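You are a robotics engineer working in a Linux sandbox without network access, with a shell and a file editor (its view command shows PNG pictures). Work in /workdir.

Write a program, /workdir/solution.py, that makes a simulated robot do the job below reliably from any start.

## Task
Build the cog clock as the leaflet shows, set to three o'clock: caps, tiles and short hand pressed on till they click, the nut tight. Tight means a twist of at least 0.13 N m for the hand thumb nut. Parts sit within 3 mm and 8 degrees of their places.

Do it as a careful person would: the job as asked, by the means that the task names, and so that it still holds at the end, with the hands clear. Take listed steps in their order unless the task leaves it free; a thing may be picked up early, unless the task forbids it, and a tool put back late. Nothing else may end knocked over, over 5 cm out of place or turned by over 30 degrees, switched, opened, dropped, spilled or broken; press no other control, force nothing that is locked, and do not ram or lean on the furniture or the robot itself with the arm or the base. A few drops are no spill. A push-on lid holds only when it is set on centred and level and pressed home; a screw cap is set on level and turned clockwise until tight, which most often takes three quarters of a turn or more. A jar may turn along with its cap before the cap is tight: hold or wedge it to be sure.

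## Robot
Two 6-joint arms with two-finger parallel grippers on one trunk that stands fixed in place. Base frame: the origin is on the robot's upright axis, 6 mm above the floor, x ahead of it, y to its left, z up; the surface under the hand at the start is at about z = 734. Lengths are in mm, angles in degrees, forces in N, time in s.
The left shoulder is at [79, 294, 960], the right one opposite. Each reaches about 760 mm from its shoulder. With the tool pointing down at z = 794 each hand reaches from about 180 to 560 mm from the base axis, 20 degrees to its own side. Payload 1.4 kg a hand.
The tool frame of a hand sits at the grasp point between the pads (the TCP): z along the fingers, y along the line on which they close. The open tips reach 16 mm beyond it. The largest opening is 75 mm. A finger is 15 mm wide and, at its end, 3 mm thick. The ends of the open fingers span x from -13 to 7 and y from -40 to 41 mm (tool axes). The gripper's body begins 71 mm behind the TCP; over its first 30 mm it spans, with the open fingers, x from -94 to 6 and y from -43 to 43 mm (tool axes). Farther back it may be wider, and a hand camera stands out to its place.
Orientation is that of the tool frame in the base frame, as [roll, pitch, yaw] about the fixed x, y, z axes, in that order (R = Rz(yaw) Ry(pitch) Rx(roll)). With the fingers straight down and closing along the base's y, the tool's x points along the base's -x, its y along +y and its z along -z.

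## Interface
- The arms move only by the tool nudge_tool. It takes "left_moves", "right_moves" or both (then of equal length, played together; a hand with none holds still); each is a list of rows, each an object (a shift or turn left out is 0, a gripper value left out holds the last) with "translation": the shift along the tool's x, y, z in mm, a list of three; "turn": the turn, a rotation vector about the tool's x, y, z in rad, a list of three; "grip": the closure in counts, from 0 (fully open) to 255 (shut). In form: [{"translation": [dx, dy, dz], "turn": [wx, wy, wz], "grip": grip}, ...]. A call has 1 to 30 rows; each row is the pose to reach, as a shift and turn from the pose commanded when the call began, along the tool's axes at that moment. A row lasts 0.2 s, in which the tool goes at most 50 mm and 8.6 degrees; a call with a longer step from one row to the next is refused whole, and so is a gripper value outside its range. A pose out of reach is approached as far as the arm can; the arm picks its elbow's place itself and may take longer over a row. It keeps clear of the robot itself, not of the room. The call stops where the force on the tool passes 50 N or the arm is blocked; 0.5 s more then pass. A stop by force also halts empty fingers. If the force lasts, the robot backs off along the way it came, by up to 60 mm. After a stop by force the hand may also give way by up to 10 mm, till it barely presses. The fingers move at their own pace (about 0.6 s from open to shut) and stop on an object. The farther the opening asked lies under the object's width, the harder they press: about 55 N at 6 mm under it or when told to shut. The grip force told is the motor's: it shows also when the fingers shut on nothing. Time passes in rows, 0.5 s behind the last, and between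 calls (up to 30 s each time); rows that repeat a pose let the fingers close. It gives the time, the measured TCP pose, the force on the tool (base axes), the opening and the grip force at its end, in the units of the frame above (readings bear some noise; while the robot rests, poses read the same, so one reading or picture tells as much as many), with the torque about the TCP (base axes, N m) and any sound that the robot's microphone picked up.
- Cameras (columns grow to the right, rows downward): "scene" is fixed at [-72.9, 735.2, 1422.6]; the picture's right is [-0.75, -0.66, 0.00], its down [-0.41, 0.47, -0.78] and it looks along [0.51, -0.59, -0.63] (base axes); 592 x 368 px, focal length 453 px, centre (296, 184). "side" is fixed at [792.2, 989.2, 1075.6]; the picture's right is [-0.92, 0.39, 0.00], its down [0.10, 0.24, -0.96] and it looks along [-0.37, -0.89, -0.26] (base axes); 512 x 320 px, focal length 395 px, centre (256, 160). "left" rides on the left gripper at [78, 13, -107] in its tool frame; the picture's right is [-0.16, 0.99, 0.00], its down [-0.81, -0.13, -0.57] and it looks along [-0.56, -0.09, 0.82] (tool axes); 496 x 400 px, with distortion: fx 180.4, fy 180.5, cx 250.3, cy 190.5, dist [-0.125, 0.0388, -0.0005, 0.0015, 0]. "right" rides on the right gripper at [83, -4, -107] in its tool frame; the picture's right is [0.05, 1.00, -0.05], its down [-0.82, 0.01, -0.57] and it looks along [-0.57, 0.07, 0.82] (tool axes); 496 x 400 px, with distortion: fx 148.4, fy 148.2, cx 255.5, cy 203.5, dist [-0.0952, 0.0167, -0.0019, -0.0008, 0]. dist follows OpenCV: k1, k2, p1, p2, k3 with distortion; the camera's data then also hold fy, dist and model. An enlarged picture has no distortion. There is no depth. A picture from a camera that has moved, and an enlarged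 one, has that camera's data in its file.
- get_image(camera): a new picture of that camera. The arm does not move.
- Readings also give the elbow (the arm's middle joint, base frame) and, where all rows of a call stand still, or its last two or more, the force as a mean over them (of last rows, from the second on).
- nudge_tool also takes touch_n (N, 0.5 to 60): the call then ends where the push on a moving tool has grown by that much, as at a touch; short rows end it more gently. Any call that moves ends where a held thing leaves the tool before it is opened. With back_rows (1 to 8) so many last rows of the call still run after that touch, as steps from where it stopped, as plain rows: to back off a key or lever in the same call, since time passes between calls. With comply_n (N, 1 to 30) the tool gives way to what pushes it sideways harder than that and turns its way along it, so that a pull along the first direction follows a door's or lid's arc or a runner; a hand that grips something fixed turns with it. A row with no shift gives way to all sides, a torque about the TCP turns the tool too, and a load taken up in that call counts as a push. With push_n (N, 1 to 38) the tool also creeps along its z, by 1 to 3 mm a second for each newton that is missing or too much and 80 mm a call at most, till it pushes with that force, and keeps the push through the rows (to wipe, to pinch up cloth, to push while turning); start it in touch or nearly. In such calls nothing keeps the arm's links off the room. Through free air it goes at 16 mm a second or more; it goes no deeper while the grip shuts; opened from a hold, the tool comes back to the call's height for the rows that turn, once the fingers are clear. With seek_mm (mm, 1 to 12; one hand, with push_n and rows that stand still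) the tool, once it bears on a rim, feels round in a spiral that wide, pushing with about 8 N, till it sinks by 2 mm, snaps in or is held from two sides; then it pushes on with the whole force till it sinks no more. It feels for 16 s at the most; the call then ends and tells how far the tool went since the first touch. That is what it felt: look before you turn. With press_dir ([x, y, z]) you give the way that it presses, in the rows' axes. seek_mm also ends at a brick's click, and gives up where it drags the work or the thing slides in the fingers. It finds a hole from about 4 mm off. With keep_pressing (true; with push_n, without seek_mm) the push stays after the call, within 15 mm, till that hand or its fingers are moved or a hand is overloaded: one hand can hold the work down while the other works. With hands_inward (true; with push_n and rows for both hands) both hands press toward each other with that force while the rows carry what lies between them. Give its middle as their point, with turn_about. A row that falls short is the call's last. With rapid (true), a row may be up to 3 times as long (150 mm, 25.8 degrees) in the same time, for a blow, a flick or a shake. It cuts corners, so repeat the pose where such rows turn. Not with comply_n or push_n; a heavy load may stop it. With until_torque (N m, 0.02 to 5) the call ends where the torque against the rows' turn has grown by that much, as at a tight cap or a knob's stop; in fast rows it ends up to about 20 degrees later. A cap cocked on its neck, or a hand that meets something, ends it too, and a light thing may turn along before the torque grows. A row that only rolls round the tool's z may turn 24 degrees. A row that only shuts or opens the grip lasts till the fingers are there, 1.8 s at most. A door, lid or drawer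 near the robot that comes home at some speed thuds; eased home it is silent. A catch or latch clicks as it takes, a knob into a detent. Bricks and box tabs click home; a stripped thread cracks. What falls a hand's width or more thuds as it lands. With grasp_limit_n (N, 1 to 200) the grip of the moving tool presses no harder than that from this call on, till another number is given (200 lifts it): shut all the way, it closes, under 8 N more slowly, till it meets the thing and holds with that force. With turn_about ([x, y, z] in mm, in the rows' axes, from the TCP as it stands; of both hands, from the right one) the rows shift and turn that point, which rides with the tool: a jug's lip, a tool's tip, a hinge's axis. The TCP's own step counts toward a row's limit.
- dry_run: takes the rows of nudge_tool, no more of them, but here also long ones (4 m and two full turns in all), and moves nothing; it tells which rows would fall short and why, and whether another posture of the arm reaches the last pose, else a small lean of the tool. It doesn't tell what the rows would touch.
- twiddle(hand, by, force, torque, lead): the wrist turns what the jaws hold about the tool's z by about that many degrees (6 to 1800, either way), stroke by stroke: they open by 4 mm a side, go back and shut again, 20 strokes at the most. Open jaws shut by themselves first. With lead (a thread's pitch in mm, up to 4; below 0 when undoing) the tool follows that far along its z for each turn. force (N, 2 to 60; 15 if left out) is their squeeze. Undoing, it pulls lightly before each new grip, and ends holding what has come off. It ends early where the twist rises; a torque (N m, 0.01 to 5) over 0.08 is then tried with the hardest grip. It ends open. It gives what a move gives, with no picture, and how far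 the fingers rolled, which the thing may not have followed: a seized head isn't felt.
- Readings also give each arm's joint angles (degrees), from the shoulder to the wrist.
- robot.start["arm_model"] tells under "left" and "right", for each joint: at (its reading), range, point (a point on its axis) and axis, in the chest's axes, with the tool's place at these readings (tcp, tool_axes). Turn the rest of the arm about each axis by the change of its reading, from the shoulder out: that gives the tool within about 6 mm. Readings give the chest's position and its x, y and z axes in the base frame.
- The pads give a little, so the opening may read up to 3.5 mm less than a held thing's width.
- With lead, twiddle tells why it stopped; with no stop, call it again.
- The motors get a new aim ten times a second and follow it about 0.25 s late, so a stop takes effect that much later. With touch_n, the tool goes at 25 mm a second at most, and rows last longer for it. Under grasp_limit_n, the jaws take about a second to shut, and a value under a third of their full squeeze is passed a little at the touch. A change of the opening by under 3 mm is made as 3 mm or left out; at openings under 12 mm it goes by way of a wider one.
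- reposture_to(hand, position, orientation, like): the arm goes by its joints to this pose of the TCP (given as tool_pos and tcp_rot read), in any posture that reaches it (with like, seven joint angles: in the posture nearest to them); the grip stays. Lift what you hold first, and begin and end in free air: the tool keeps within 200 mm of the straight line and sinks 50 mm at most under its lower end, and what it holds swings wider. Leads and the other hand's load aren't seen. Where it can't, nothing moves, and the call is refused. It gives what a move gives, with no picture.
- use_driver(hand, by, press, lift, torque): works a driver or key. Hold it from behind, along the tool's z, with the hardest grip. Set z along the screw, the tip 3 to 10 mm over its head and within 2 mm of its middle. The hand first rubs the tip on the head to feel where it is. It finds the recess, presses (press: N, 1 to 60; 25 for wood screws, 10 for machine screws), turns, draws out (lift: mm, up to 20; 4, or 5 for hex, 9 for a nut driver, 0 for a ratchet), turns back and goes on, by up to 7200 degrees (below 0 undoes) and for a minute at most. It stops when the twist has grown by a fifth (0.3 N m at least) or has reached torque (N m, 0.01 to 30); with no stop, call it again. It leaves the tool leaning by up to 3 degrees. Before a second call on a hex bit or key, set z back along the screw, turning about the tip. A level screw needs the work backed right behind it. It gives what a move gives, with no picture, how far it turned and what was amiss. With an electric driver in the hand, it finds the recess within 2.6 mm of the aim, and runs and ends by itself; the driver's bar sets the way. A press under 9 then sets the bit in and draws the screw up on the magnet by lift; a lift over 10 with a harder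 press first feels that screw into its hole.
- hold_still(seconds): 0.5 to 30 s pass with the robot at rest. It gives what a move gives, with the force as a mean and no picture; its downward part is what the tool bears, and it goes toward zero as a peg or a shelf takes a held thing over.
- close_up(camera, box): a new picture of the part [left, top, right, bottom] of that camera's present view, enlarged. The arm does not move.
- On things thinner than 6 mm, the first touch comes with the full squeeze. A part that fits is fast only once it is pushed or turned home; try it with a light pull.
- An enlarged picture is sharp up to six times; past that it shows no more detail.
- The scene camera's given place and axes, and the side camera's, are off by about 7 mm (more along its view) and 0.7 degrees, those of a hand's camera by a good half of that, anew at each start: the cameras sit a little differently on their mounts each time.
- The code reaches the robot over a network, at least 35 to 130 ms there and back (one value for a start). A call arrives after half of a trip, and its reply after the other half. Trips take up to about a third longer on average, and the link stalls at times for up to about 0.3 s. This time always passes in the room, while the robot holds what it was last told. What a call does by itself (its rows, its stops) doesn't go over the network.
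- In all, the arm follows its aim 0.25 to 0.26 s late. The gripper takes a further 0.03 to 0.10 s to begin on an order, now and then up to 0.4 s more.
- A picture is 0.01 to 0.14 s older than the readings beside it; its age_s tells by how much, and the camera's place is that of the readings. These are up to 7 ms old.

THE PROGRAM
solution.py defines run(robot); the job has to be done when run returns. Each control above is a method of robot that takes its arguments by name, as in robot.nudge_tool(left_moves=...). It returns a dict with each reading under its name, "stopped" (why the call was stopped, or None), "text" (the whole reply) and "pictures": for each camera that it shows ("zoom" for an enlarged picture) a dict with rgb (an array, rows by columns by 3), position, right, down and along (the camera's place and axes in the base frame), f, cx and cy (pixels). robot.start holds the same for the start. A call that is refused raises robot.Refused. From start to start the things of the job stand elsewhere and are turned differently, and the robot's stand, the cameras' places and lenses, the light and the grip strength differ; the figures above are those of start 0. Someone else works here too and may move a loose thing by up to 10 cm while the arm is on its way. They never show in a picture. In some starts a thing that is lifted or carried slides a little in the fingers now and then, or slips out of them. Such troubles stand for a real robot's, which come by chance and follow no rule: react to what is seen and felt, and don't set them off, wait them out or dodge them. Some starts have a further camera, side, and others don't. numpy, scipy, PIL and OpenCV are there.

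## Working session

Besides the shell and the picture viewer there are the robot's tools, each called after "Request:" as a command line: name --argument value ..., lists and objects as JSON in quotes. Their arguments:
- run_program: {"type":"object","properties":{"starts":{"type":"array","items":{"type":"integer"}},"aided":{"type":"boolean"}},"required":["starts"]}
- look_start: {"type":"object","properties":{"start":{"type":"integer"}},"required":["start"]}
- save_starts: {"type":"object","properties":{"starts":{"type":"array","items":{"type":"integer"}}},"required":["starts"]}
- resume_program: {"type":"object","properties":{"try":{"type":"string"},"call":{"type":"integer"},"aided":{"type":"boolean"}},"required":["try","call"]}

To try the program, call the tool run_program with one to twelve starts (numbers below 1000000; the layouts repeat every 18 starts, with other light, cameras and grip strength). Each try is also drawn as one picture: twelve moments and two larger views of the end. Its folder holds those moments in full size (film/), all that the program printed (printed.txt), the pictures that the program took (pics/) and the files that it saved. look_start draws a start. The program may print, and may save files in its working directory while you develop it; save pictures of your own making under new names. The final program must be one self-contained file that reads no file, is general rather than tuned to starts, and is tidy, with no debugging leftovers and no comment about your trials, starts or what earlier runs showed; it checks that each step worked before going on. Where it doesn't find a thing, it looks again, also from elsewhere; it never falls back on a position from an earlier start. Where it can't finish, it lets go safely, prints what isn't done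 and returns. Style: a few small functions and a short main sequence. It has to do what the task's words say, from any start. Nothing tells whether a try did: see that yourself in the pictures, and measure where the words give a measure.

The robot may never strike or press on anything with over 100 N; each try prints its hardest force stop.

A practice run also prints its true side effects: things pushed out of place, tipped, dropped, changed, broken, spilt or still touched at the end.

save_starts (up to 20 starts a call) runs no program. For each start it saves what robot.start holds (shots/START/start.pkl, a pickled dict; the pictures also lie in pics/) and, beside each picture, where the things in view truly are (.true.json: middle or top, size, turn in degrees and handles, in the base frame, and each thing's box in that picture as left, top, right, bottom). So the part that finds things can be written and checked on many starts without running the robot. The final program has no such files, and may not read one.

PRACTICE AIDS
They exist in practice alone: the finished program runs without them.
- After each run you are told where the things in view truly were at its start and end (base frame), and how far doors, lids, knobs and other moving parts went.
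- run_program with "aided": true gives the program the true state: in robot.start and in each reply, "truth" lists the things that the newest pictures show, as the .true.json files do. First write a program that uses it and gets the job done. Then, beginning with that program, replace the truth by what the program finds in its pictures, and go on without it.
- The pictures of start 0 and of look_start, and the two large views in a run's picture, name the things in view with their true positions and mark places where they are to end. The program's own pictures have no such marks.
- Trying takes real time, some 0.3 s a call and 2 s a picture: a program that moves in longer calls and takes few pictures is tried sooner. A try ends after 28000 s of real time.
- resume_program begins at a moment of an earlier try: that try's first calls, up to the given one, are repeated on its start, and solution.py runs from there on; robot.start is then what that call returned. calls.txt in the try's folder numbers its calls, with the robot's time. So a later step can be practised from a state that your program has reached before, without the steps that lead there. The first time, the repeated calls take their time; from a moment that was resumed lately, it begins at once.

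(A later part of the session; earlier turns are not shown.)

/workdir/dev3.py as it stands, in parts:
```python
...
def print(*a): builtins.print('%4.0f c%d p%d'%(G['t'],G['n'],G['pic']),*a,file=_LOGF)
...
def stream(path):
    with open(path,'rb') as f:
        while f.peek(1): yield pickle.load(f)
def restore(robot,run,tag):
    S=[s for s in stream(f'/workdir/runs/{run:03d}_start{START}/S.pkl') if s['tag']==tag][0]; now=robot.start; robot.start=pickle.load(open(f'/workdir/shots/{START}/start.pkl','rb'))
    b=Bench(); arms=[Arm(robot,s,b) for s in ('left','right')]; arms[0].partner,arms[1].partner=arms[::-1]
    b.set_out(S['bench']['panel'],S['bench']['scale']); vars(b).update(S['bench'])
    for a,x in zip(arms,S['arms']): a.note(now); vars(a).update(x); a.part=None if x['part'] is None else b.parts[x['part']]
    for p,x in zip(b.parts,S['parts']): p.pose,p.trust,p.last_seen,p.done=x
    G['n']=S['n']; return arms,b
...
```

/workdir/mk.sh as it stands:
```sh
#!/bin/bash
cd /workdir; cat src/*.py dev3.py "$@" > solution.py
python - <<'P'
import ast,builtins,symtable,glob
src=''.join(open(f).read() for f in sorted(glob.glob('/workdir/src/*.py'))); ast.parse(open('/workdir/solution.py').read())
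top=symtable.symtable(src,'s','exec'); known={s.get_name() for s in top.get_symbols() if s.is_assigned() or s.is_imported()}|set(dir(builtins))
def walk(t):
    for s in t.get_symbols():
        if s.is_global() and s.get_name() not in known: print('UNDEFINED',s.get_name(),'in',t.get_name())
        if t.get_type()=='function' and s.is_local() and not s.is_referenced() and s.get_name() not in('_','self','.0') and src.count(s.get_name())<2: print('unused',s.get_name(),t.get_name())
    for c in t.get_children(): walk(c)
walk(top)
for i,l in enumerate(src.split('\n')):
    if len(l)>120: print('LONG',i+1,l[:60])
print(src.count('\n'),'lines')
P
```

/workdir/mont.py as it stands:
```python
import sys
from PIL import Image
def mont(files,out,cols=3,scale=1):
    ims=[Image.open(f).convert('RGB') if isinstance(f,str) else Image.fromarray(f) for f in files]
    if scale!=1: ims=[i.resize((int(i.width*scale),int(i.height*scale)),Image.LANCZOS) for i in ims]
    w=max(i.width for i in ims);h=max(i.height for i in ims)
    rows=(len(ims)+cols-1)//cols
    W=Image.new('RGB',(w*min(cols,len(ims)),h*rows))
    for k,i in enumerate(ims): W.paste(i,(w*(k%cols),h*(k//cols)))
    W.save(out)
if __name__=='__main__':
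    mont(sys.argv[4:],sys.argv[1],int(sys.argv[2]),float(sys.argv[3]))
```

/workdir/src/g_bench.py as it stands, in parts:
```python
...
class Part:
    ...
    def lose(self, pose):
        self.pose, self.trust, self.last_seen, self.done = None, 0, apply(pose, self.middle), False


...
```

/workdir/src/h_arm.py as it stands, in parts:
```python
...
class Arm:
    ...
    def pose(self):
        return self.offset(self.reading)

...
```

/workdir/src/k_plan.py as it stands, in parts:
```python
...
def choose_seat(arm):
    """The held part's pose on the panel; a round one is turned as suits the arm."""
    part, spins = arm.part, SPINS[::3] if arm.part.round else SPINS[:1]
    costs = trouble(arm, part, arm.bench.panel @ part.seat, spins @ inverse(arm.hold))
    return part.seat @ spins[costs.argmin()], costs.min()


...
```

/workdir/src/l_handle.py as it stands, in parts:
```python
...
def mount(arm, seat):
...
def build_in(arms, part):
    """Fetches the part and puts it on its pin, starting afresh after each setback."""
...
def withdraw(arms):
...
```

```bash
cd /workdir && cat src/l_*.py
```

```text
# ---------------------------------------------------------------- taking parts and setting them down

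def squared(part, hold):
    """The part's pose in the hand once the pads have centred it and turned it flush."""
    across = hold[1, :3] * [1, 1, 0]
    if part.kind == "tile":
        across = across * (abs(across) == abs(across).max())
    attitude = swing(hold[:3, :3] @ unit(across), Y) @ hold
    return at(apply(hold, part.middle) * [1, 0, 1], attitude) @ shift(-part.middle)


def alike(part, pose, other):
    """The pose; a round part's is turned about its axis to come nearest to the other."""
    poses = pose @ (SPINS if part.round else SPINS[:1])
    return poses[(poses * other)[:, :3, :3].sum((1, 2)).argmax()]


def check_grasp(arm):
    if arm.part and arm.opening < 1:
        part, arm.part = arm.part, None
        part.lose(arm.pose @ arm.hold)
        raise Setback(f"the {part.name} is not in the fingers")


def find_slipped(view, part, tool, hold):
    """The best match for a part that has tipped or slid in the fingers, marked down by how far: (merit, pose)."""
    pads = (FINGERTIP - 3) * Z
    guesses = [tool @ shift(pads) @ turn(tip * Y) @ shift(-pads) @ hold for tip in range(-42, 43, 7)]
    guesses += [view.spin(part.shape, view.slide(part.hub, guess, 6, .5)[0][1]) for guess in guesses if part.hub]
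    quality, pose = match(view, part.shape, guesses, 5, (4, 4, 2), grain=.5, tries=5)
    change = inverse(tool @ hold) @ pose
    return (quality > .33) * (quality - .06 - .03 * norm(change[:3, 3]) - .003 * tilt(change)), pose


def sight_held(arm, reaches=(2,)):
    """Measures how the part sits in the fingers, unless it is hidden, and returns the picture."""
    check_grasp(arm)
    part, hits = arm.part, [(0, None)]
    view = arm.look(apply(arm.pose @ arm.hold, part.middle), part.radius + 16)
    tool = view.pose @ inverse(arm.mount)
    shape, in_sight = arm.bench.unhidden(view, part.shape, tool @ arm.hold)
    guesses = [tool @ arm.hold @ turn(by * Z) for by in (range(-15, 16, 5) if part.kind == "hand" else [0])]
    for reach in reaches if in_sight > .5 else []:
        quality, pose = match(view, shape, guesses, reach, (1, 2, .3), grain=.35, tries=3)
        hits.append((quality - .03 * (reach - 2), pose))
    if in_sight > .8 and all(quality < .42 for quality, _ in hits):
        hits.append(find_slipped(view, part, tool, arm.hold))
    quality, pose = max(hits, key=lambda hit: hit[0])
    on_pin = norm((tool @ arm.hold - arm.bench.panel @ part.seat)[:3, 3]) < part.pin
    if quality > (.25 if on_pin else .13):
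        arm.hold = inverse(tool) @ pose
    elif in_sight > .8 and not on_pin:
        raise Setback(f"the {part.name} does not sit right in the fingers")
    return view


def approach(arms, part, detour):
    """Brings a hand over the part and makes sure of it from close by: (arm, tool pose, whether it suits the seat)."""
    for attempt in range(4):
        just_seen = part.pose is None and attempt > 1
        if part.pose is None:
            search(arms, part)
        arm, grip, direct = choose_grip(arms, part, detour)
        before = part.pose
        arm.travel(shift(24 * Z) @ before @ grip, jaws=width(part, grip) + PLAY)
        part.lose(before)
        view = arm.look(part.last_seen, part.radius + 25)
        expected = rate(view, part, *match(view, part.shape, [before], 18, (2, 4, 8)))
        identify(view, arm.bench, part.last_seen, True, [expected])
        if part.pose is None and just_seen:
            part.pose = before
        if part.pose is not None:
            change = inverse(before) @ alike(part, part.pose, before)
            if norm(change[:3, 3]) < 20 and norm(turn_of(change)) < 10:
                return arm, before @ change @ grip, direct
    raise Setback(f"the {part.name} is hard to make out")


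def pick(arm, part, goal):
    """Shuts the fingers gently on the part, and hard only once they have found its width."""
    arm.play(paced([arm.aim, shift(14 * Z) @ goal], 8) + paced([shift(14 * Z) @ goal, shift(-Z) @ goal], 5))
    arm.creep(goal)
    arm.grip(0, grasp_limit_n=12)
    arm.hold = squared(part, inverse(arm.pose) @ part.pose)
    part.lose(part.pose)
    if not -4 < arm.opening - width(part, inverse(arm.hold)) < 2.5:
        part.missed.append(goal)
        let_go(arm, width(part, inverse(arm.hold)))
        raise Setback(f"the fingers have missed the {part.name}")
    arm.part = part
    arm.play([arm.aim] * 2 + paced([arm.aim, shift(18 * Z) @ arm.aim], 10), grasp_limit_n=200)
    sight_held(arm, (2, 5))


def let_go(arm, size=None):
    if arm.part:
        arm.part.lose(arm.pose @ arm.hold)
    arm.part = None
    arm.grip(min((size or arm.opening) + PLAY, WIDEST), grasp_limit_n=200)
    arm.glide(shift(22 * Z) @ arm.aim, 8)


def set_down(arms, arm):
    """Puts the held part on the mat, from where it can be taken with a better grip or by the other hand."""
    part, goal = arm.part, choose_rest(arms, arm)
    arm.travel(shift(8 * Z) @ goal)
    arm.glide(shift(-3 * Z) @ goal, 3)
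    check_grasp(arm)
    pose = arm.pose @ arm.hold
    let_go(arm)
    part.pose = level(pose) if tilt(pose) < 35 else None


# ---------------------------------------------------------------- putting parts on the panel

def match_panel(view, bench, pose):
    """The panel's pose, sought ever farther from the expected one, or None."""
    shape = bench.dial()
    hits = [match(view, shape, [pose @ turn(by * Z) for by in (-2, 0, 2)], 10, (1.5, 1.5, 4), tries=1)]
    if hits[0][0] < .38:
        steps = itertools.product(range(-10, 11, 5), range(-10, 11, 5), (-5, 0, 5))
        hits.append(match(view, shape, [shift(step) @ pose for step in steps], 4, (1.5, 1.5, 4), tries=6))
    if all(quality < .3 for quality, _ in hits):
        rough = pose
        for span in (40, 12):
            rough = fit_rim(view, rough, 114 * bench.scale, span)
        guesses = np.array([guess @ turn(by * Z) for guess in (pose, rough) for by in range(-14, 15, 2)])
        for by in (0, 30, -30, -60):
            quality, found = match(view, shape, guesses @ turn(by * Z), 6, (2, 2, 5))
            hits.append((quality - (.12 if by else .08), found))
    merit, pose = max(hits, key=lambda hit: hit[0])
    return pose if merit > .2 and tilt(pose) < 6 else None


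def follow_panel(arm):
    """Rises and looks round for a panel that has been moved."""
    bench = arm.bench
    arm.glide(shift(60 * Z) @ arm.aim)
    for viewpoint in arm.viewpoints(bench.panel[:3, 3], 330)[:60:20]:
        arm.travel(viewpoint)
        centre = darkest_disc(arm.look(bench.panel[:3, 3], 350), bench.panel[2, 3])
        pose = match_panel(arm.look(centre, 170), bench, at(centre, bench.panel))
        if pose is not None:
            return bench.move_panel(pose)


def track_panel(arm, *closer):
    """The panel's pose as this hand sees it now; closer pictures sharpen it."""
    bench = arm.bench
    views = [arm.look(bench.panel[:3, 3], 150), *closer]
    for view in views if arm.part else []:
        view.cover(apply(arm.pose @ arm.hold, arm.part.points))
    pose = match_panel(views[0], bench, bench.panel)
    if pose is None:
        follow_panel(arm)
        raise Setback("the panel was not to be seen at its place")
    pose = fit(views, bench.dial(), pose, (1, 1, 3), (4, 2))
    bench.move_panel(pose)
    return pose


def sight_seat(arm, seat):
    """Where the seat is, and where the held part is from there."""
    panel = track_panel(arm, sight_held(arm))
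    place = alike(arm.part, panel @ seat, arm.pose @ arm.hold)
    return place, (inverse(place) @ arm.pose @ arm.hold)[:3, 3]


def hover(arm, seat, settle):
    """Brings the held part over its pin, and tells where the seat is and where the part is from there."""
    for _ in range(3):
        arm.travel(arm.bench.panel @ seat @ shift((arm.part.pin + 7) * Z) @ inverse(arm.hold), settle=settle)
        place, error = sight_seat(arm, seat)
        if norm(error[:2]) < 15:
            return place, error
    raise Setback(f"the {arm.part.name} does not come over its pin")


def thread_on(arm, seat):
    """Works the held part down its pin until it rests, and returns the tool's pose for the part fully home."""
    part, misses, beside = arm.part, 0, True
    rests_at = 5.5 if part.kind == "nut" else 3.6 if part.clicks else 2.5
    while misses < 8:
        if beside:
            (place, error), bias, arm.bench.clicked = hover(arm, seat, misses > 0), np.zeros(2), False
        height = error[2] if error[2] < part.pin - 1.5 and not beside else part.pin
        aside = bias + polar(min(max(misses - 1, 0), 2.5), 2.4 * misses)[0]
        start, end = (place @ shift(*aside, z) @ inverse(arm.hold) for z in (height + 2, max(height - 7, -1)))
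        arm.play(paced([arm.aim, start], 4) + arm.stirred(start, end))
        if part.clicks and arm.bench.clicked:
            return arm.pose
        place, error = sight_seat(arm, seat)
        if error[2] < rests_at and norm(error[:2]) < 3.5:
            return place @ inverse(arm.hold)
        beside = norm(error[:2]) > 5 or not arm.order_known
        if beside or error[2] > height - 2:
            bias = .5 * error[:2] if height < part.pin - 4 else np.clip(bias - .5 * error[:2], -3, 3)
            misses += 1
    raise Setback(f"the {part.name} does not go onto its pin")


def hold_down(arm, tool):
    """Sets the other hand on the panel, if it can get there, so that a press near the rim does not tip it."""
    other, prop = arm.partner, choose_prop(arm, tool)
    if prop is None:
        return
    other.parked = False
    with contextlib.suppress(Setback):
        other.cross(shift(16 * Z) @ prop, jaws=0)
        other.glide(shift(-2 * Z) @ prop, 4)
        other.glide(other.loaded(shift(-2 * Z) @ prop, -12 * Z), 3)
    if not other.order_known:
        other.park()


def press(arm, home):
    """Pushes straight down, harder and harder, until it clicks; the orders follow the arm as its joints give."""
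    for force in (12, 22, 29, 33, 36, 39, 42, 44, 44):
        if arm.bench.clicked or arm.reply["stopped"] or norm(arm.force) > 40:
            break
        goal = arm.loaded(home if force < 30 else arm.pose, -force * Z)
        arm.play([between(arm.aim, goal, share) for share in (.35, .7, 1)])
    arm.play([between(arm.aim, home, share) for share in (.35, .7, 1)])


def press_from_above(arms, part):
    """Presses on the part's top with the fingertips; they straddle the spindle where it stands in the way."""
    top, panel = apply(part.pose, 2 * part.middle), arms[0].bench.panel
    tools = np.array([shift(top) @ tool_attitude(heading, lean) @ shift(-min(lean / 2, 4), 0, -FINGERTIP)
                      for heading in range(0, 360, 10) for lean in range(0, 55, 5)])
    arm = min(arms, key=lambda arm: strain(arm, tools).min() - (top - panel[:3, 3]) @ unit(arm.linkage.points[0]) / 8)
    tool = inverse(panel) @ tools[strain(arm, tools).argmin()]
    arm.travel(panel @ shift(max(part.pin - 4, 8) * Z) @ tool, jaws=12 if part.hub else 0, settle=True)
    home = track_panel(arm) @ tool
    if part.kind == "tile":
        hold_down(arm, home)
    arm.glide(shift(2 * Z) @ home, 4)
    arm.creep(shift(3 * Z) @ home)
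    arm.glide(shift(-4 * Z) @ arm.aim, 2)
    press(arm, home)
    arm.glide(shift(25 * Z) @ home)
    confirm(arm, part, part.pose)


def sight_seated(arm, part, pose):
    """How well the part is seen at its seat, and its pose from there."""
    place = track_panel(arm) @ part.seat
    pose = at(place[:3, 3], level(pose))
    guesses = [pose @ turn(by * Z) @ turn(droop * Y) for by in (-12, -6, -3, 0, 3, 6, 12)
               for droop in ((0, 5, 10) if part.kind == "hand" else (0,))]
    view = arm.look(apply(pose, part.middle), part.radius + 20)
    shape, in_sight = arm.bench.unhidden(view, part.shape, pose)
    quality, pose = match(view, shape, guesses, 6, (2, 4, 2), grain=.5, tries=9) if in_sight > .7 else (0, pose)
    return quality, inverse(place) @ pose


def confirm(arm, part, pose):
    """Checks that the part sits squarely on its pin with the fingers off it, and notes how high."""
    arm.partner.park()
    quality, error = sight_seated(arm, part, pose)
    if quality < .25 or norm(error[:2, 3]) > 3:
        for viewpoint in arm.viewpoints(pose[:3, 3], 260)[:1]:
            arm.travel(viewpoint)
            quality, error = sight_seated(arm, part, pose)
    askew = quality > .2 and not part.round and abs(turn_of(error)[2]) > 5 + 3 * arm.bench.clicked
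    if askew or not arm.bench.clicked and (quality < .2 or norm(error[:2, 3]) > 4):
        part.lose(arm.bench.panel @ part.seat @ error)
        raise Setback(f"the {part.name} does not sit squarely on its pin")
    part.proud = error[2, 3]


def mount(arm, seat):
    part = arm.part
    home = thread_on(arm, seat)
    if part.kind == "tile" and closes_poorly(part, inverse(arm.hold)) and not arm.bench.clicked:
        hold_down(arm, home)
    if part.clicks:
        press(arm, home)
    pose = arm.pose @ arm.hold
    let_go(arm)
    confirm(arm, part, pose)
    part.pose, part.done = arm.bench.panel @ part.seat, True
    for _ in range(3):
        if part.clicks and not arm.bench.clicked:
            press_from_above([arm, arm.partner], part)
    if part.clicks and not arm.bench.clicked:
        print(f"No click was heard from the {part.name}.")


def build_in(arms, part):
    """Fetches the part and puts it on its pin, starting afresh after each setback."""
    for attempt in range(12):
        try:
            for arm in arms:
                check_grasp(arm)
                if arm.part:
                    set_down(arms, arm)
            arm, goal, direct = approach(arms, part, 4 + 2 * attempt)
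            pick(arm, part, goal)
            seat, cost = choose_seat(arm)
            if direct and cost < 8 + attempt:
                return mount(arm, seat)
        except Setback as setback:
            print(f"Trying again: {setback}.")
            if part.done:
                part.lose(part.pose)
    raise Setback(f"the {part.name} could not be put on")


# ---------------------------------------------------------------- the nut

PITCH = .7  # mm for each turn
TIGHT = .26  # N m over the arm's own friction: well past the 0.13 asked for, and short of turning the panel


def nut_grip(panel, nut, heading, lean, rise):
    """The tool's pose round the nut, with the fingertips so high over its seat."""
    centre = apply(panel @ nut.seat, (rise + (5 - lean / 12) * np.sin(np.radians(lean))) * Z)
    return at(centre, swing(Z, panel[:3, 2]) @ tool_attitude(heading, lean)) @ shift(-lean / 12, 0, -FINGERTIP)


def choose_stroke(arms, nut):
    """The arm, lean and headings, in clockwise order, for the longest easy stroke about the spindle."""
    plans = []
    for arm, lean, half in itertools.product(arms, range(5, 40, 5), (32, 48, 64)):
        headings = arm.linkage.heading(nut.pose[:3, 3]) + np.arange(half, -half - 1, -8)
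        tools = np.array([nut_grip(arm.bench.panel, nut, heading, lean, 5) for heading in headings])
        plans.append((strain(arm, tools).max() + 120 / half, arm, lean, headings))
    return min(plans, key=lambda plan: plan[0])[1:]


def ready_stroke(arm, nut, origin, headings, lean, rise):
    """Steers the open fingers round the nut, a little aside if the panel has wandered, and returns a stroke's poses."""
    for look in range(7):
        panel = track_panel(arm)
        stroke = np.array([nut_grip(panel, nut, heading, lean, rise) for heading in headings])
        across = stroke[0, :3, 1]
        stroke[:, :3, 3] += across * np.clip(.25 * (origin - panel)[:3, 3] @ across, -2, 2)
        error = norm(apply(arm.pose - stroke[0], FINGERTIP * Z))
        if error < 1.4 + .15 * look:
            return stroke
        if look == 0:
            arm.glide(stroke[0], 5)
        elif error > 4:
            arm.play(paced([arm.aim, shift(14 * Z) @ arm.pose, shift(14 * Z) @ stroke[0], stroke[0]], 5))
        arm.creep(stroke[0])
    raise Setback("the fingers do not get round the nut")


def turn_nut(arm, stroke, twists):
    """Makes one stroke, bearing on the panel and in small steps once the twist rises; tells whether it came tight."""
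    idle, rises, done, tight = min(np.median(twists), .15), [0], 1, False
    while done < len(stroke) and not (tight or arm.reply["stopped"]):
        count = 1 if done == 1 or max(twists[-4:]) > idle + .1 else 3
        arm.play([arm.loaded(pose, -15 * Z) for pose in stroke[done:done + count]])
        twists.append(arm.twist(arm.bench.panel[:3, 3]))
        rises.append(twists[-1] - idle)
        done, tight = min(done + count, len(stroke)), np.mean(rises[-2:]) > TIGHT
    arm.play([between(arm.aim, stroke[done - 1], .6)])
    arm.play([arm.aim, *stroke[done - 1::-1], stroke[0], stroke[0]], arm.opening + PLAY + 2)
    return tight or np.median(rises) > .65 * TIGHT


def screw_down(arms, nut):
    """Turns the nut, gripping it above the long hand's hub, until it has come tight in two strokes running."""
    arm, lean, headings = choose_stroke(arms, nut)
    twists, outcomes, misses, arm.bench.clicked = [.08], [], 0, False
    arm.travel(nut_grip(arm.bench.panel, nut, headings[0], lean, 22), jaws=nut.sides[0] + PLAY)
    origin = track_panel(arm)
    while sum(outcomes[-2:]) < 2 and misses < 4 and (turns := len(outcomes) * np.ptp(headings) / 360) < 10:
        rise = 3 + .85 * np.clip(nut.proud + .3 - PITCH * turns, 0, 4) - .4 * misses
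        stroke = ready_stroke(arm, nut, origin, headings, lean, rise)
        arm.grip(0)
        if arm.opening > nut.sides[0] / 2:
            outcomes.append(turn_nut(arm, stroke, twists))
        else:
            misses += 1
            arm.grip(nut.sides[0] + PLAY)
    let_go(arm)
    confirm(arm, nut, nut.pose)
    if sum(outcomes[-2:]) < 2 or nut.proud > 2.2:
        raise Setback("the nut is not yet down tight")


def tighten(arms, nut):
    for _ in range(5):
        try:
            if not nut.done:
                build_in(arms, nut)
            return screw_down(arms, nut)
        except Setback as setback:
            print(f"Trying again: {setback}.")
    raise Setback("the nut could not be screwed down")


# ---------------------------------------------------------------- the job

def withdraw(arms):
    for arm in sorted(arms, key=lambda arm: arm.parked):
        for _ in range(3):
            try:
                check_grasp(arm)
                if arm.part:
                    set_down(arms, arm)
                arm.park()
            except (Setback, arm.robot.Refused) as setback:
                print(f"While withdrawing: {setback}.")


def run(robot):
    bench = Bench()
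    left, right = arms = [Arm(robot, side, bench) for side in ("left", "right")]
    left.partner, right.partner = right, left
    try:
        calibrate(arms, bench)
        survey(arms, bench)
        for part in bench.parts:
            build_in(arms, part)
        tighten(arms, bench.parts[-1])
    except (Failure, robot.Refused) as failure:
        missing = [part.name for part in bench.parts if not part.done]
        print(f"Not done: {failure}. The nut is not tight; still to be put on: {', '.join(missing) or 'nothing'}.")
    withdraw(arms)
```

```bash
cd /workdir; cat lg.sh sh.py sh3.py ed.py lib.py; python - <<'P'
import cv2,numpy as np
ims=[cv2.imread(f'runs/042_start{s}/leaflet.png') for s in (78,82,86,87,88)]
print([i.shape for i in ims])
ims=[cv2.resize(i,(640,450)) for i in ims]+[np.zeros((450,640,3),np.uint8)]
cv2.imwrite('v/a.png',np.vstack([np.hstack(ims[:3]),np.hstack(ims[3:])]))
P
```

```text
#!/bin/bash
# lg.sh run [width] [max lines] : anomalies only
for d in /workdir/runs/$(printf %03d $1)_start*; do echo "== ${d##*_}"; grep -E "Trying|Not done|No click|NO CLICK|search|TIGHT|END|Error|withdraw|missing \['|   ! " $d/log.txt | grep -v "heard: snap$" | cut -c1-${2:-150} | awk -v m=${3:-8} '{a[NR]=$0} END{for(i=1;i<=NR;i++) if(i<=m-2||i>NR-2) print a[i]; else if(i==m-1) print "   ... " NR-m " more"}'; done
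from lib import *
import sys
I=[int(a) for a in sys.argv[3:]]
mont([draw(view_of(d),[],text=f"{i} {d['tag']} t{d['t']:.0f}") for i,d in zip(I,pics(int(sys.argv[1]),sys.argv[2],I))],'v/a.png',4,.7 if len(I)>2 else 1)
from lib import *
import sys
run,s=int(sys.argv[1]),sys.argv[2]; I=[int(a) for a in sys.argv[3:]]; A=[];B=[]
for i,d in zip(I,pics(run,s,I)):
    b=Bench(); b.set_out(d['panel'],d['scale']); v=view_of(d)
    if d['part']:
        part=[p for p in b.parts if p.name==d['part']][0]; H=d['tool']@d['hold']; it=[(part.shape,H)]; c=apply(H,part.middle)
    else: it=[]; c=d['centre']
    A.append(crop(v,[],c,4,300,str(i))); B.append(crop(v,it,c,4,300))
mont(A+B,'v/a.png',len(I),1)
def sub(f,a,b,n=1):
    p='/workdir/'+(f if '.' in f else __import__('glob').glob('/workdir/src/%s_*.py'%f)[0][9:]); s=open(p).read()
    assert s.count(a)==n,(f,a,s.count(a)); open(p,'w').write(s.replace(a,b))
def redef(f,name,text):
    import re,glob
    p=glob.glob('/workdir/src/%s_*.py'%f)[0]; s=open(p).read()
    m=re.search(r'^( *)def %s\(.*\n(?:\1 .*\n|\n(?=\n*\1 ))*'%name,s,re.M); assert m,name
    open(p,'w').write(s[:m.start()]+text.lstrip('\n')+s[m.end():])
import glob
for _f in sorted(glob.glob('/workdir/src/*.py')): exec(compile(open(_f).read(),_f,'exec'))
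import pickle
from mont import mont
from tr import truth,short
np.set_printoptions(suppress=True,linewidth=170,precision=2)
def draw(v,items,k=1,text=''):
    im=cv2.resize(v.image.astype(np.uint8),None,fx=k,fy=k,interpolation=cv2.INTER_CUBIC)
    m=cv2.resize(v.clear,None,fx=k,fy=k,interpolation=cv2.INTER_NEAREST); im[(m>0)&(cv2.erode(m,np.ones((3,3)))==0)]=(255,0,255)
    for sh,T in items:
        for u in (v.edges(sh,T)[1]+.5)*k: im[int(u[1]):int(u[1])+1+(k>1),int(u[0]):int(u[0])+1+(k>1)]=(0,255,0)
    cv2.putText(im,text,(4,16),0,.5,(255,255,0),1,cv2.LINE_AA)
    return im
def view_of(d):
    v=View(d,d['pose']); v.clear=np.unpackbits(d['clear'])[:v.clear.size].reshape(v.clear.shape); return v
def pv(T): return np.r_[T[:3,3],turn_of(T)]
def load(n,s='*'): return pickle.load(open(glob.glob(f'/workdir/runs/{n:03d}_start{s}/D.pkl')[0],'rb'))
def refit(obs,par,keys,reaches=(8,6,6,4,4,3,3,3,2,2,2)):
    """obs: list of [view, maker(par)->Shape, pose]; fits par[keys] and all poses"""
    for reach in reaches:
        m=len(keys); n=m+6*len(obs); H=np.diag([1.]*m+[.05]*(n-m)); b=np.zeros(n); st=[]
        for g,(v,mk,P) in enumerate(obs):
            sh=mk(par); off,w,sl=v.offsets(sh,P,reach); pts=v.edges(sh,P)[0]
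            idx=norm(apply(P,sh.edges[:,:3])[None]-pts[:,None]).argmin(1); J=np.zeros((len(pts),n))
            for j,k in enumerate(keys):
                e2=mk({**par,k:par[k]+1e-5}).edges
                if len(e2)==len(sh.edges): J[:,j]=((e2-sh.edges)[idx,:3]@P[:3,:3].T*sl[:,3:]).sum(1)/1e-5
            J[:,m+6*g:][:,:6]=sl; H+=J.T@(J*w[:,None]); b+=J.T@(w*off); st.append(np.median(abs(off)))
        x=np.linalg.solve(H,b)
        for j,k in enumerate(keys): par[k]+=x[j]
        for g,o in enumerate(obs): y=x[m+6*g:]; o[2]=at(o[2][:3,3]+y[3:6],turn(y[:3])@o[2])
    print({k:round(float(v),2) for k,v in par.items()},np.array(st)); return par
def stream(path):
    with open(path,'rb') as f:
        while f.peek(1):
            try: yield pickle.load(f)
            except Exception: return
def pics(n,s,I):
    got={}
    for i,d in enumerate(stream(f'/workdir/runs/{n:03d}_start{s}/D.pkl')):
        if i in I: got[i]=d
        if i>=max(I): break
    return [got[i] for i in I]
def crop(v,items,c,ppm=10,size=300,text=''):
    u0=v.project(c); k=v.depth(c)/v.focal*ppm
    A=np.c_[np.eye(2)*k,size/2-u0*k]; im=cv2.warpAffine((255*(v.image/255)**.7).astype(np.uint8),A,(size,size),flags=cv2.INTER_CUBIC)
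    for (sh,P),col in zip(items,((0,255,0),(255,0,0),(0,255,255))):
        for u in v.edges(sh,P)[1]*k+A[:,2]: cv2.circle(im,tuple(map(int,u+.5)),int(ppm>5),col,-1)
    cv2.putText(im,text,(4,16),0,.5,(255,255,0),1,cv2.LINE_AA); return im
[(368, 592, 3), (368, 592, 3), (368, 592, 3), (368, 592, 3), (368, 592, 3)]
```

View /workdir/v/a.png

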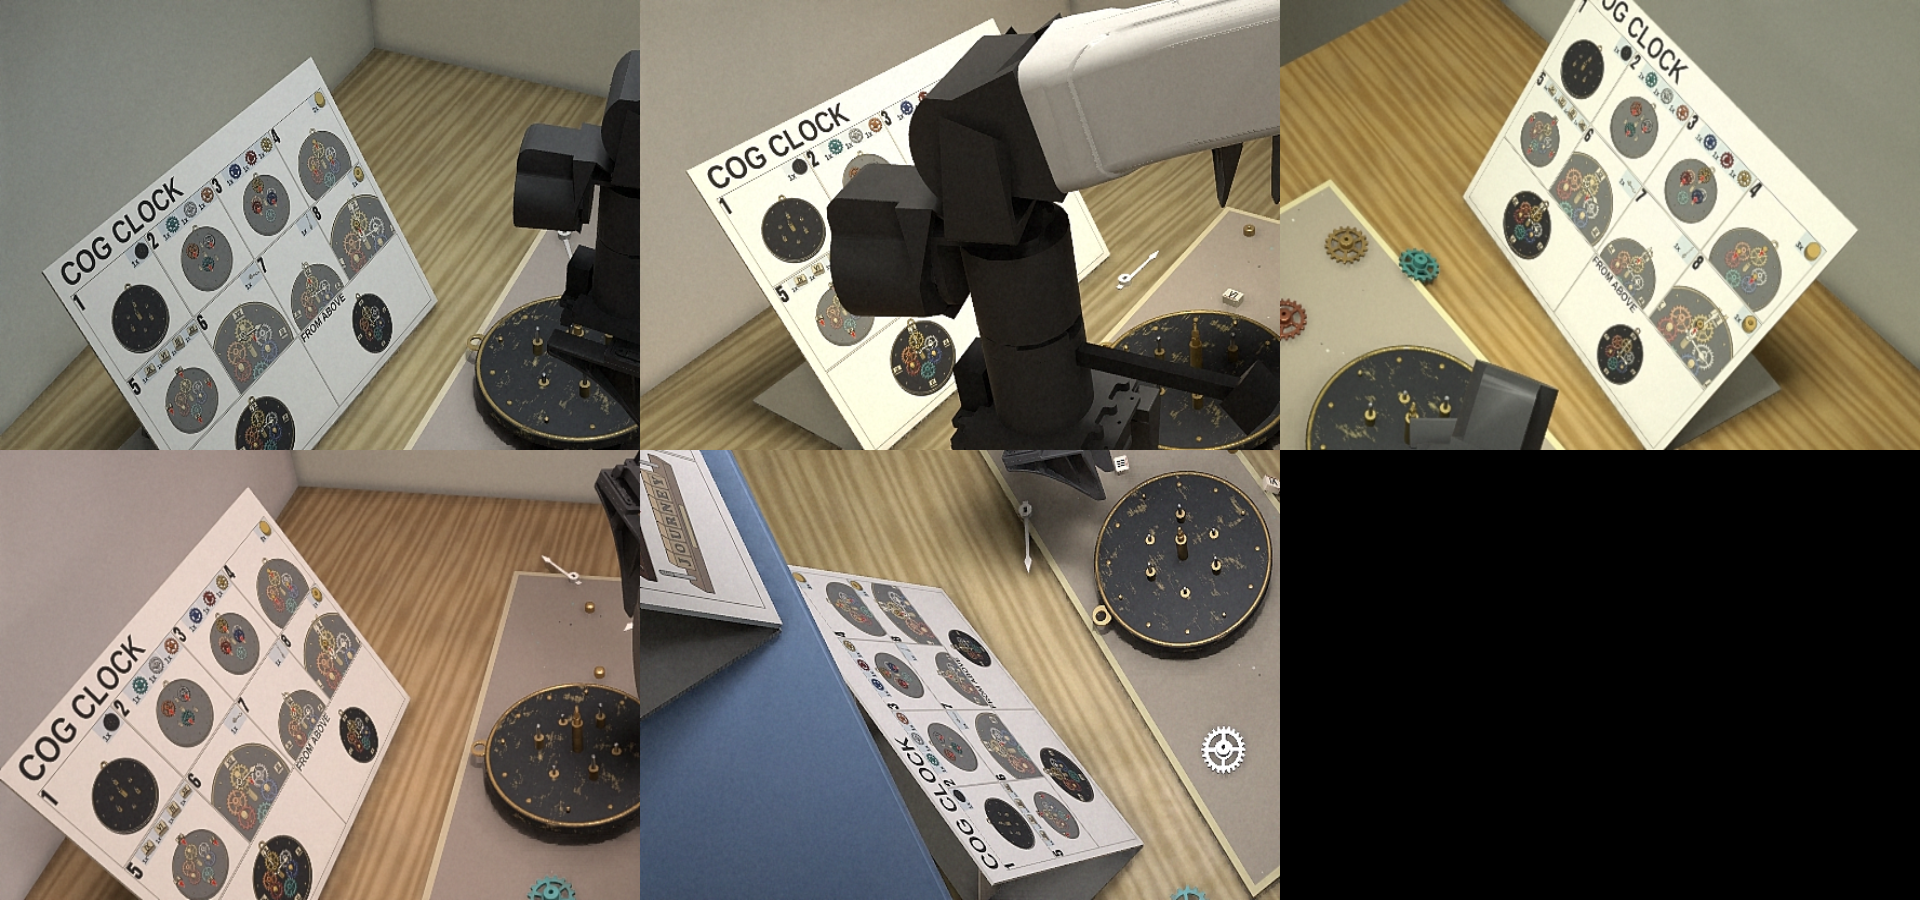

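```bash
cd /workdir && grep -n "PART\|plan\|panel\|Trying" runs/042_start86/log.txt | tail -30 | cut -c1-140; cat t27.py; cat > t29.py <<'E'
def main(robot):
    arms,b=restore(robot,42,'long hand'); L,R=arms
    d=[d for i,d in zip(range(257),stream('/workdir/runs/042_start86/D.pkl'))][-1]; p=b.parts[14]
    for a in arms: a.order,a.order_known=a.reading,False
    L.parked,R.parked,L.jaws,L.part,L.hold=False,True,0,p,d['hold']; p.lose(L.pose@L.hold)
    try: mount(L,choose_seat(L)[0])
    except Setback as e: print('Trying again',e)
    for p in b.parts[-2:]: p.done or build_in(arms,p)
    withdraw(arms)
E
sed -n 545,556p runs/042_start86/calls.txt | cut -c1-160
```

```text
193: 579 c402 p205  plan left lean 10/10 j4 72 direct cost 0.3
198: 603 c415 p209   panel 0.42 [ 0.1 -5.4 -0.3]
204: 612 c424 p213 PART tile VI
205: 612 c424 p213  plan right lean 30/30 j4 112 direct cost 1.7
214: 651 c443 p220   panel 0.26 [-0.9 -0.9  0.3]
216: 651 c444 p221 PART tile III
217: 651 c444 p221  plan right lean 30/30 j4 110 direct cost 2.3
227: 686 c463 p229 PART tile XII
228: 686 c463 p229  plan right lean 10/10 j4 105 STAGED cost 0.1
234: 707 c474 p231  plan left lean 30/30 j4 96 direct cost 2.6
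239: 728 c486 p235   panel 0.35 [-0.7  5.1  0.2]
244: 744 c494 p238   panel 0.47 [-1.2 -5.5 -0.2]
246: 744 c495 p239 PART short hand
247: 744 c495 p239  plan left lean 15/15 j4 49 direct cost 7.0
252: 767 c512 p243   panel 0.50 [-1.7  5.2 -0. ]
260: 785 c527 p251 PART long hand
261: 785 c527 p251  plan right lean 40/40 j4 48 STAGED cost 6.9
267: 810 c539 p253  plan left lean 15/15 j4 69 direct cost 0.3
269: 821 c542 p254  plan left lean 15/16 j4 67 direct cost 0.5
275: 835 c552 p258   panel 0.06 [0. 0. 0.]
276: 835 c552 p258 Trying again: the panel is not to be made out.
279: 851 c556 p258  plan left lean 15/15 j4 95 direct cost 0.2
492:1095 c815 p491 Trying again: the long hand is nowhere to be seen.
709:1337 c1078 p728 Trying again: the long hand is nowhere to be seen.
928:1588 c1343 p967 Trying again: the long hand is nowhere to be seen.
1154:1842 c1615 p1213 Trying again: the long hand is nowhere to be seen.
1378:2100 c1885 p1457 Trying again: the long hand is nowhere to be seen.
1594:2350 c2147 p1693 Trying again: the long hand is nowhere to be seen.
1804:2605 c2403 p1923 Trying again: the long hand is nowhere to be seen.
1919:2710 c2505 p2015 END real 3600 s, in calls 2286, cpu 1288 rss 190 panel moved [-3.3  5.5 -0. ]
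def main(robot):
    arms,b=restore(robot,37,'long hand'); L,R=arms
    park=at(L.linkage.points[0] * [1, 1.2, 0] + [250, 0, 980], tool_attitude(0))
    L.order=L.offset(L.within_reach(park),-1); L.parked=True; R.parked=False; R.order,R.order_known,R.jaws=R.reading,False,0
    print('at stop',pv(inverse(L.aim)@L.pose)); stale=L.reading
    L.play(L.shaken(L.aim)); print('shaken',pv(inverse(L.aim)@L.pose))
    L.anchor(); L.play(L.shaken(L.aim)); print('anchored',pv(inverse(L.aim)@L.pose))
    o=L.order; L.play([L.offset(stale)]); L.order=o   # put the offset back to exercise the recovery
    b.parts[-2].lose(b.parts[-2].pose)
    for p in b.parts[-2:]: build_in(arms,p)
    withdraw(arms)
545 826.8 s nudge_tool
546 827.5 s nudge_tool
547 829.3 s nudge_tool
548 830.8 s nudge_tool
549 830.9 s close_up
550 835.1 s nudge_tool
551 835.2 s close_up
552 835.6 s close_up
553 847.5 s nudge_tool
554 848.9 s nudge_tool
555 850.0 s nudge_tool
556 851.2 s nudge_tool
```

```bash
cd /workdir && ./mk.sh t29.py
```

```text
1695 lines
```

Request:
resume_program --try "042_start86" --call 549

```text
start 86: the program ran to its end; ended at 916 s after 55 calls; force stops 0; side effects: none; picture: runs/045_start86/film.png
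truly, at the start (base frame, mm): copper cog wheel middle [516.0, 353.0, 765.0], turned -136.0 degrees; silver cog wheel middle [411.0, 388.0, 765.0], turned -19.0 degrees; teal cog wheel middle [705.0, 320.0, 761.0], turned -27.0 degrees; gold cog wheel middle [643.0, 397.0, 765.0], turned 110.0 degrees; red cog wheel middle [407.0, 295.0, 765.0], turned 173.0 degrees; blue cog wheel middle [532.0, 450.0, 765.0], turned 79.0 degrees; long clock hand middle [685.0, -57.0, 763.0], turned 44.0 degrees; arbor cap middle [499.0, -92.0, 765.0], turned -91.0 degrees; arbor cap middle [603.0, -124.0, 765.0], turned -154.0 degrees; arbor cap middle [364.0, -180.0, 755.0], turned -99.0 degrees; number twelve tile middle [429.0, -234.0, 764.0], turned -166.0 degrees; number three tile middle [435.0, -80.0, 764.0], turned -28.0 degrees; number six tile middle [419.0, -170.0, 764.0], turned -95.0 degrees; number nine tile middle [365.0, -241.0, 759.0], turned 100.0 degrees; short clock hand middle [364.0, -122.0, 764.0], turned 172.0 degrees; hand thumb nut middle [545.0, -67.0, 764.0], turned -179.0 degrees
truly, at the end (base frame, mm): copper cog wheel middle [575.0, 254.0, 794.0], turned -161.0 degrees; silver cog wheel middle [580.0, 169.0, 794.0], turned -48.0 degrees; teal cog wheel middle [504.0, 207.0, 794.0], turned -62.0 degrees; gold cog wheel middle [602.0, 213.0, 807.0], turned 92.0 degrees; red cog wheel middle [526.0, 251.0, 807.0], turned 166.0 degrees; blue cog wheel middle [531.0, 166.0, 807.0], turned 41.0 degrees; long clock hand middle [587.0, 212.0, 835.0], turned 3.0 degrees; arbor cap middle [526.0, 251.0, 818.0], turned -57.0 degrees; arbor cap middle [602.0, 213.0, 818.0], turned -77.0 degrees; arbor cap middle [531.0, 166.0, 818.0], turned -102.0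 degrees; number twelve tile middle [650.0, 215.0, 792.0], turned -87.0 degrees; number three tile middle [559.0, 113.0, 792.0], turned -86.0 degrees; number six tile middle [457.0, 204.0, 792.0], turned -87.0 degrees; number nine tile middle [547.0, 306.0, 792.0], turned -87.0 degrees; short clock hand middle [554.0, 188.0, 831.0], turned -87.0 degrees; hand thumb nut middle [553.0, 210.0, 853.0], turned -152.0 degrees
```

```bash
cd /workdir && cat runs/045_start86/log.txt | cut -c1-150; python sh.py 45 86 0 1 2 3 4 5 6 7
```

```text
   0 c527 p-1   seatcost 0.3 j4 57
 849 c536 p3   panel 0.49 [-81.   10.    3.5]
 849 c536 p3 Trying again the panel was not to be seen at its place
 849 c536 p3 PART long hand
 861 c540 p3  set down long hand [442.4 356.4 767.5]
 861 c540 p3  plan left lean 10/10 j4 102 direct cost 0.1
 864 c542 p4   id long hand [441. 359.] z-3.2 tilt 0 ( long hand 0.51 long hand 0.51 )
 867 c545 p4   creep [-1.9 -1.8  1.6] 2 [0.5 0.2 0.2] F [-4.2 -1.5  0.7]
 871 c548 p5   held 0.33 0.33 0.34 vis 1.0 open 16.3/13.4 16.3/54.4 [-0.1  0.  -0.1  0.  -0.2  0.4]
 871 c548 p5   seatcost 0.3 j4 49
 875 c551 p7   panel 0.53 [-3.8  5.4  0.4]
 875 c551 p7   seat 0.25 0.53 [-8.4 -2.1 22.9  0.2  0.7  0.2] F [ 5.6 -2.   0.7]
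 879 c554 p9   seat 0.25 0.52 [-1.3  0.2  7.   0.2  0.4  0.3] F [ 8.7 -0.9  0.9]
 883 c557 p11   seat 0.21 0.52 [ 0.5  0.1 -0.4 -0.3  0.1  0.3] F [ 2.5 -1.   1.2]
 886 c561 p13   confirm 0.44 [0.4 0.2 1.3] tilt 10 yaw 0.7
 886 c561 p13 PART nut
 886 c561 p13  plan left lean 30/30 j4 46 direct cost 2.2
 891 c563 p14   id nut [543. -56.] z+0.7 tilt 0 ( nut 0.52 nut 0.52 )
 894 c565 p14   creep [-2.6  0.3  1.2] 1 [-0.9 -0.1 -0.3] F [-8.   6.6  0.5]
 897 c568 p15   held 0.46 0.46 vis 1.0 open 15.6/12.8 14.9/56.1 [-0.6  0.1 -0.3 -0.   0.1  0. ]
 897 c568 p15   seatcost 1.3 j4 89
 901 c571 p17   panel 0.46 [ 3.4 -5.5 -0.4]
 901 c571 p17   seat 0.48 0.46 [ 5.2  3.5 15.8 -0.   0.6 -0.9] F [ 3.1 -1.7  0.6]
 905 c574 p19   seat 0.39 0.45 [-0.1  0.2  5.6  0.1 -0.1  0.1] F [ 3.1 -1.2  8.2]
 909 c577 p21   seat 0.41 0.45 [ 0.1  0.1  5.   0.1 -0.   0. ] F [ 1.1  0.  11.3]
 912 c581 p23   confirm 0.50 [0.6 0.1 5.3] tilt 0 
 916 c582 p23 END real 145 s, in calls 124, cpu 22 rss 264 panel moved [-85.4  16.6   3.5]
```

View /workdir/v/a.png

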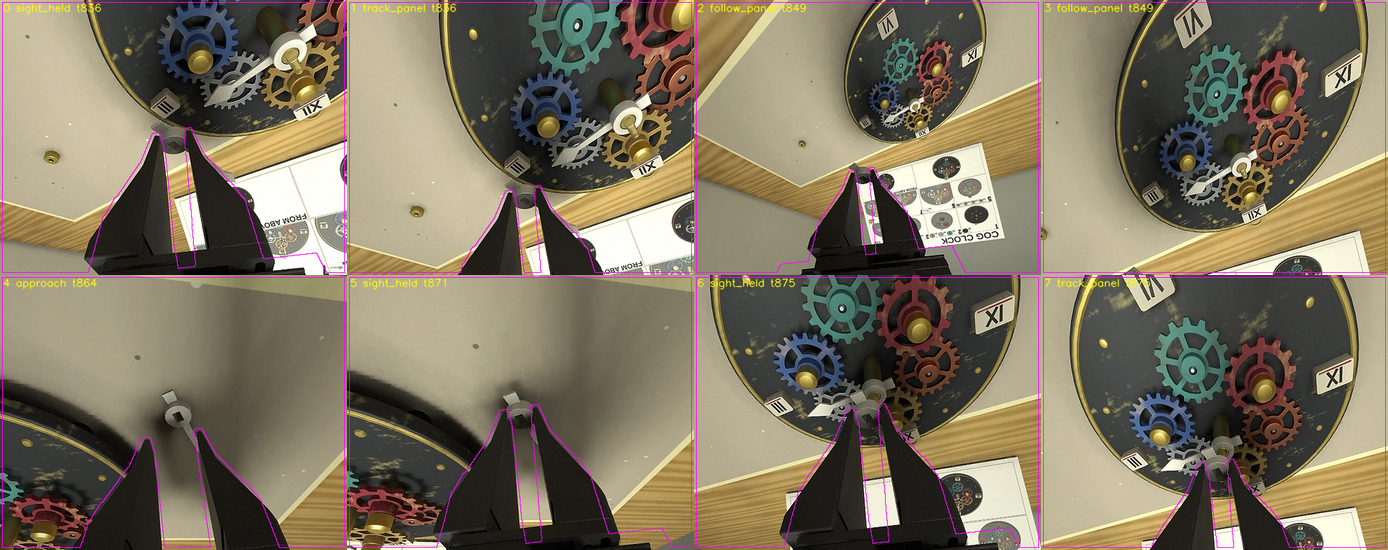

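```bash
cd /workdir && grep -n "PART\|Trying" runs/042_start88/log.txt | tail -8 | cut -c1-140; cat > t30.py <<'E'
def main(robot):
    arms,b=restore(robot,42,'cap at 4')
    print([(p.name,None if p.pose is None else p.pose[:2,3].round(),round(p.trust,2)) for p in b.parts if not p.done])
    for p in b.parts[6:9]: p.done or build_in(arms,p)
    print([(p.name,None if p.pose is None else p.pose[:2,3].round(),round(p.trust,2)) for p in b.parts if not p.done])
    withdraw(arms)
E
./mk.sh t30.py
```

```text
855:1688 c1230 p970 Trying again: the cap at 4 is nowhere to be seen.
897:1761 c1280 p1009 Trying again: the fingers have missed the cap at 4.
910:1808 c1296 p1017 Trying again: the cap at 4 is hard to make out.
919:1860 c1308 p1021 Trying again: the cap at 4 is hard to make out.
928:1912 c1320 p1025 Trying again: the cap at 4 is hard to make out.
937:1964 c1332 p1029 Trying again: the cap at 4 is hard to make out.
946:2016 c1344 p1033 Trying again: the cap at 4 is hard to make out.
955:2068 c1356 p1037 Trying again: the cap at 4 is hard to make out.
1695 lines
```

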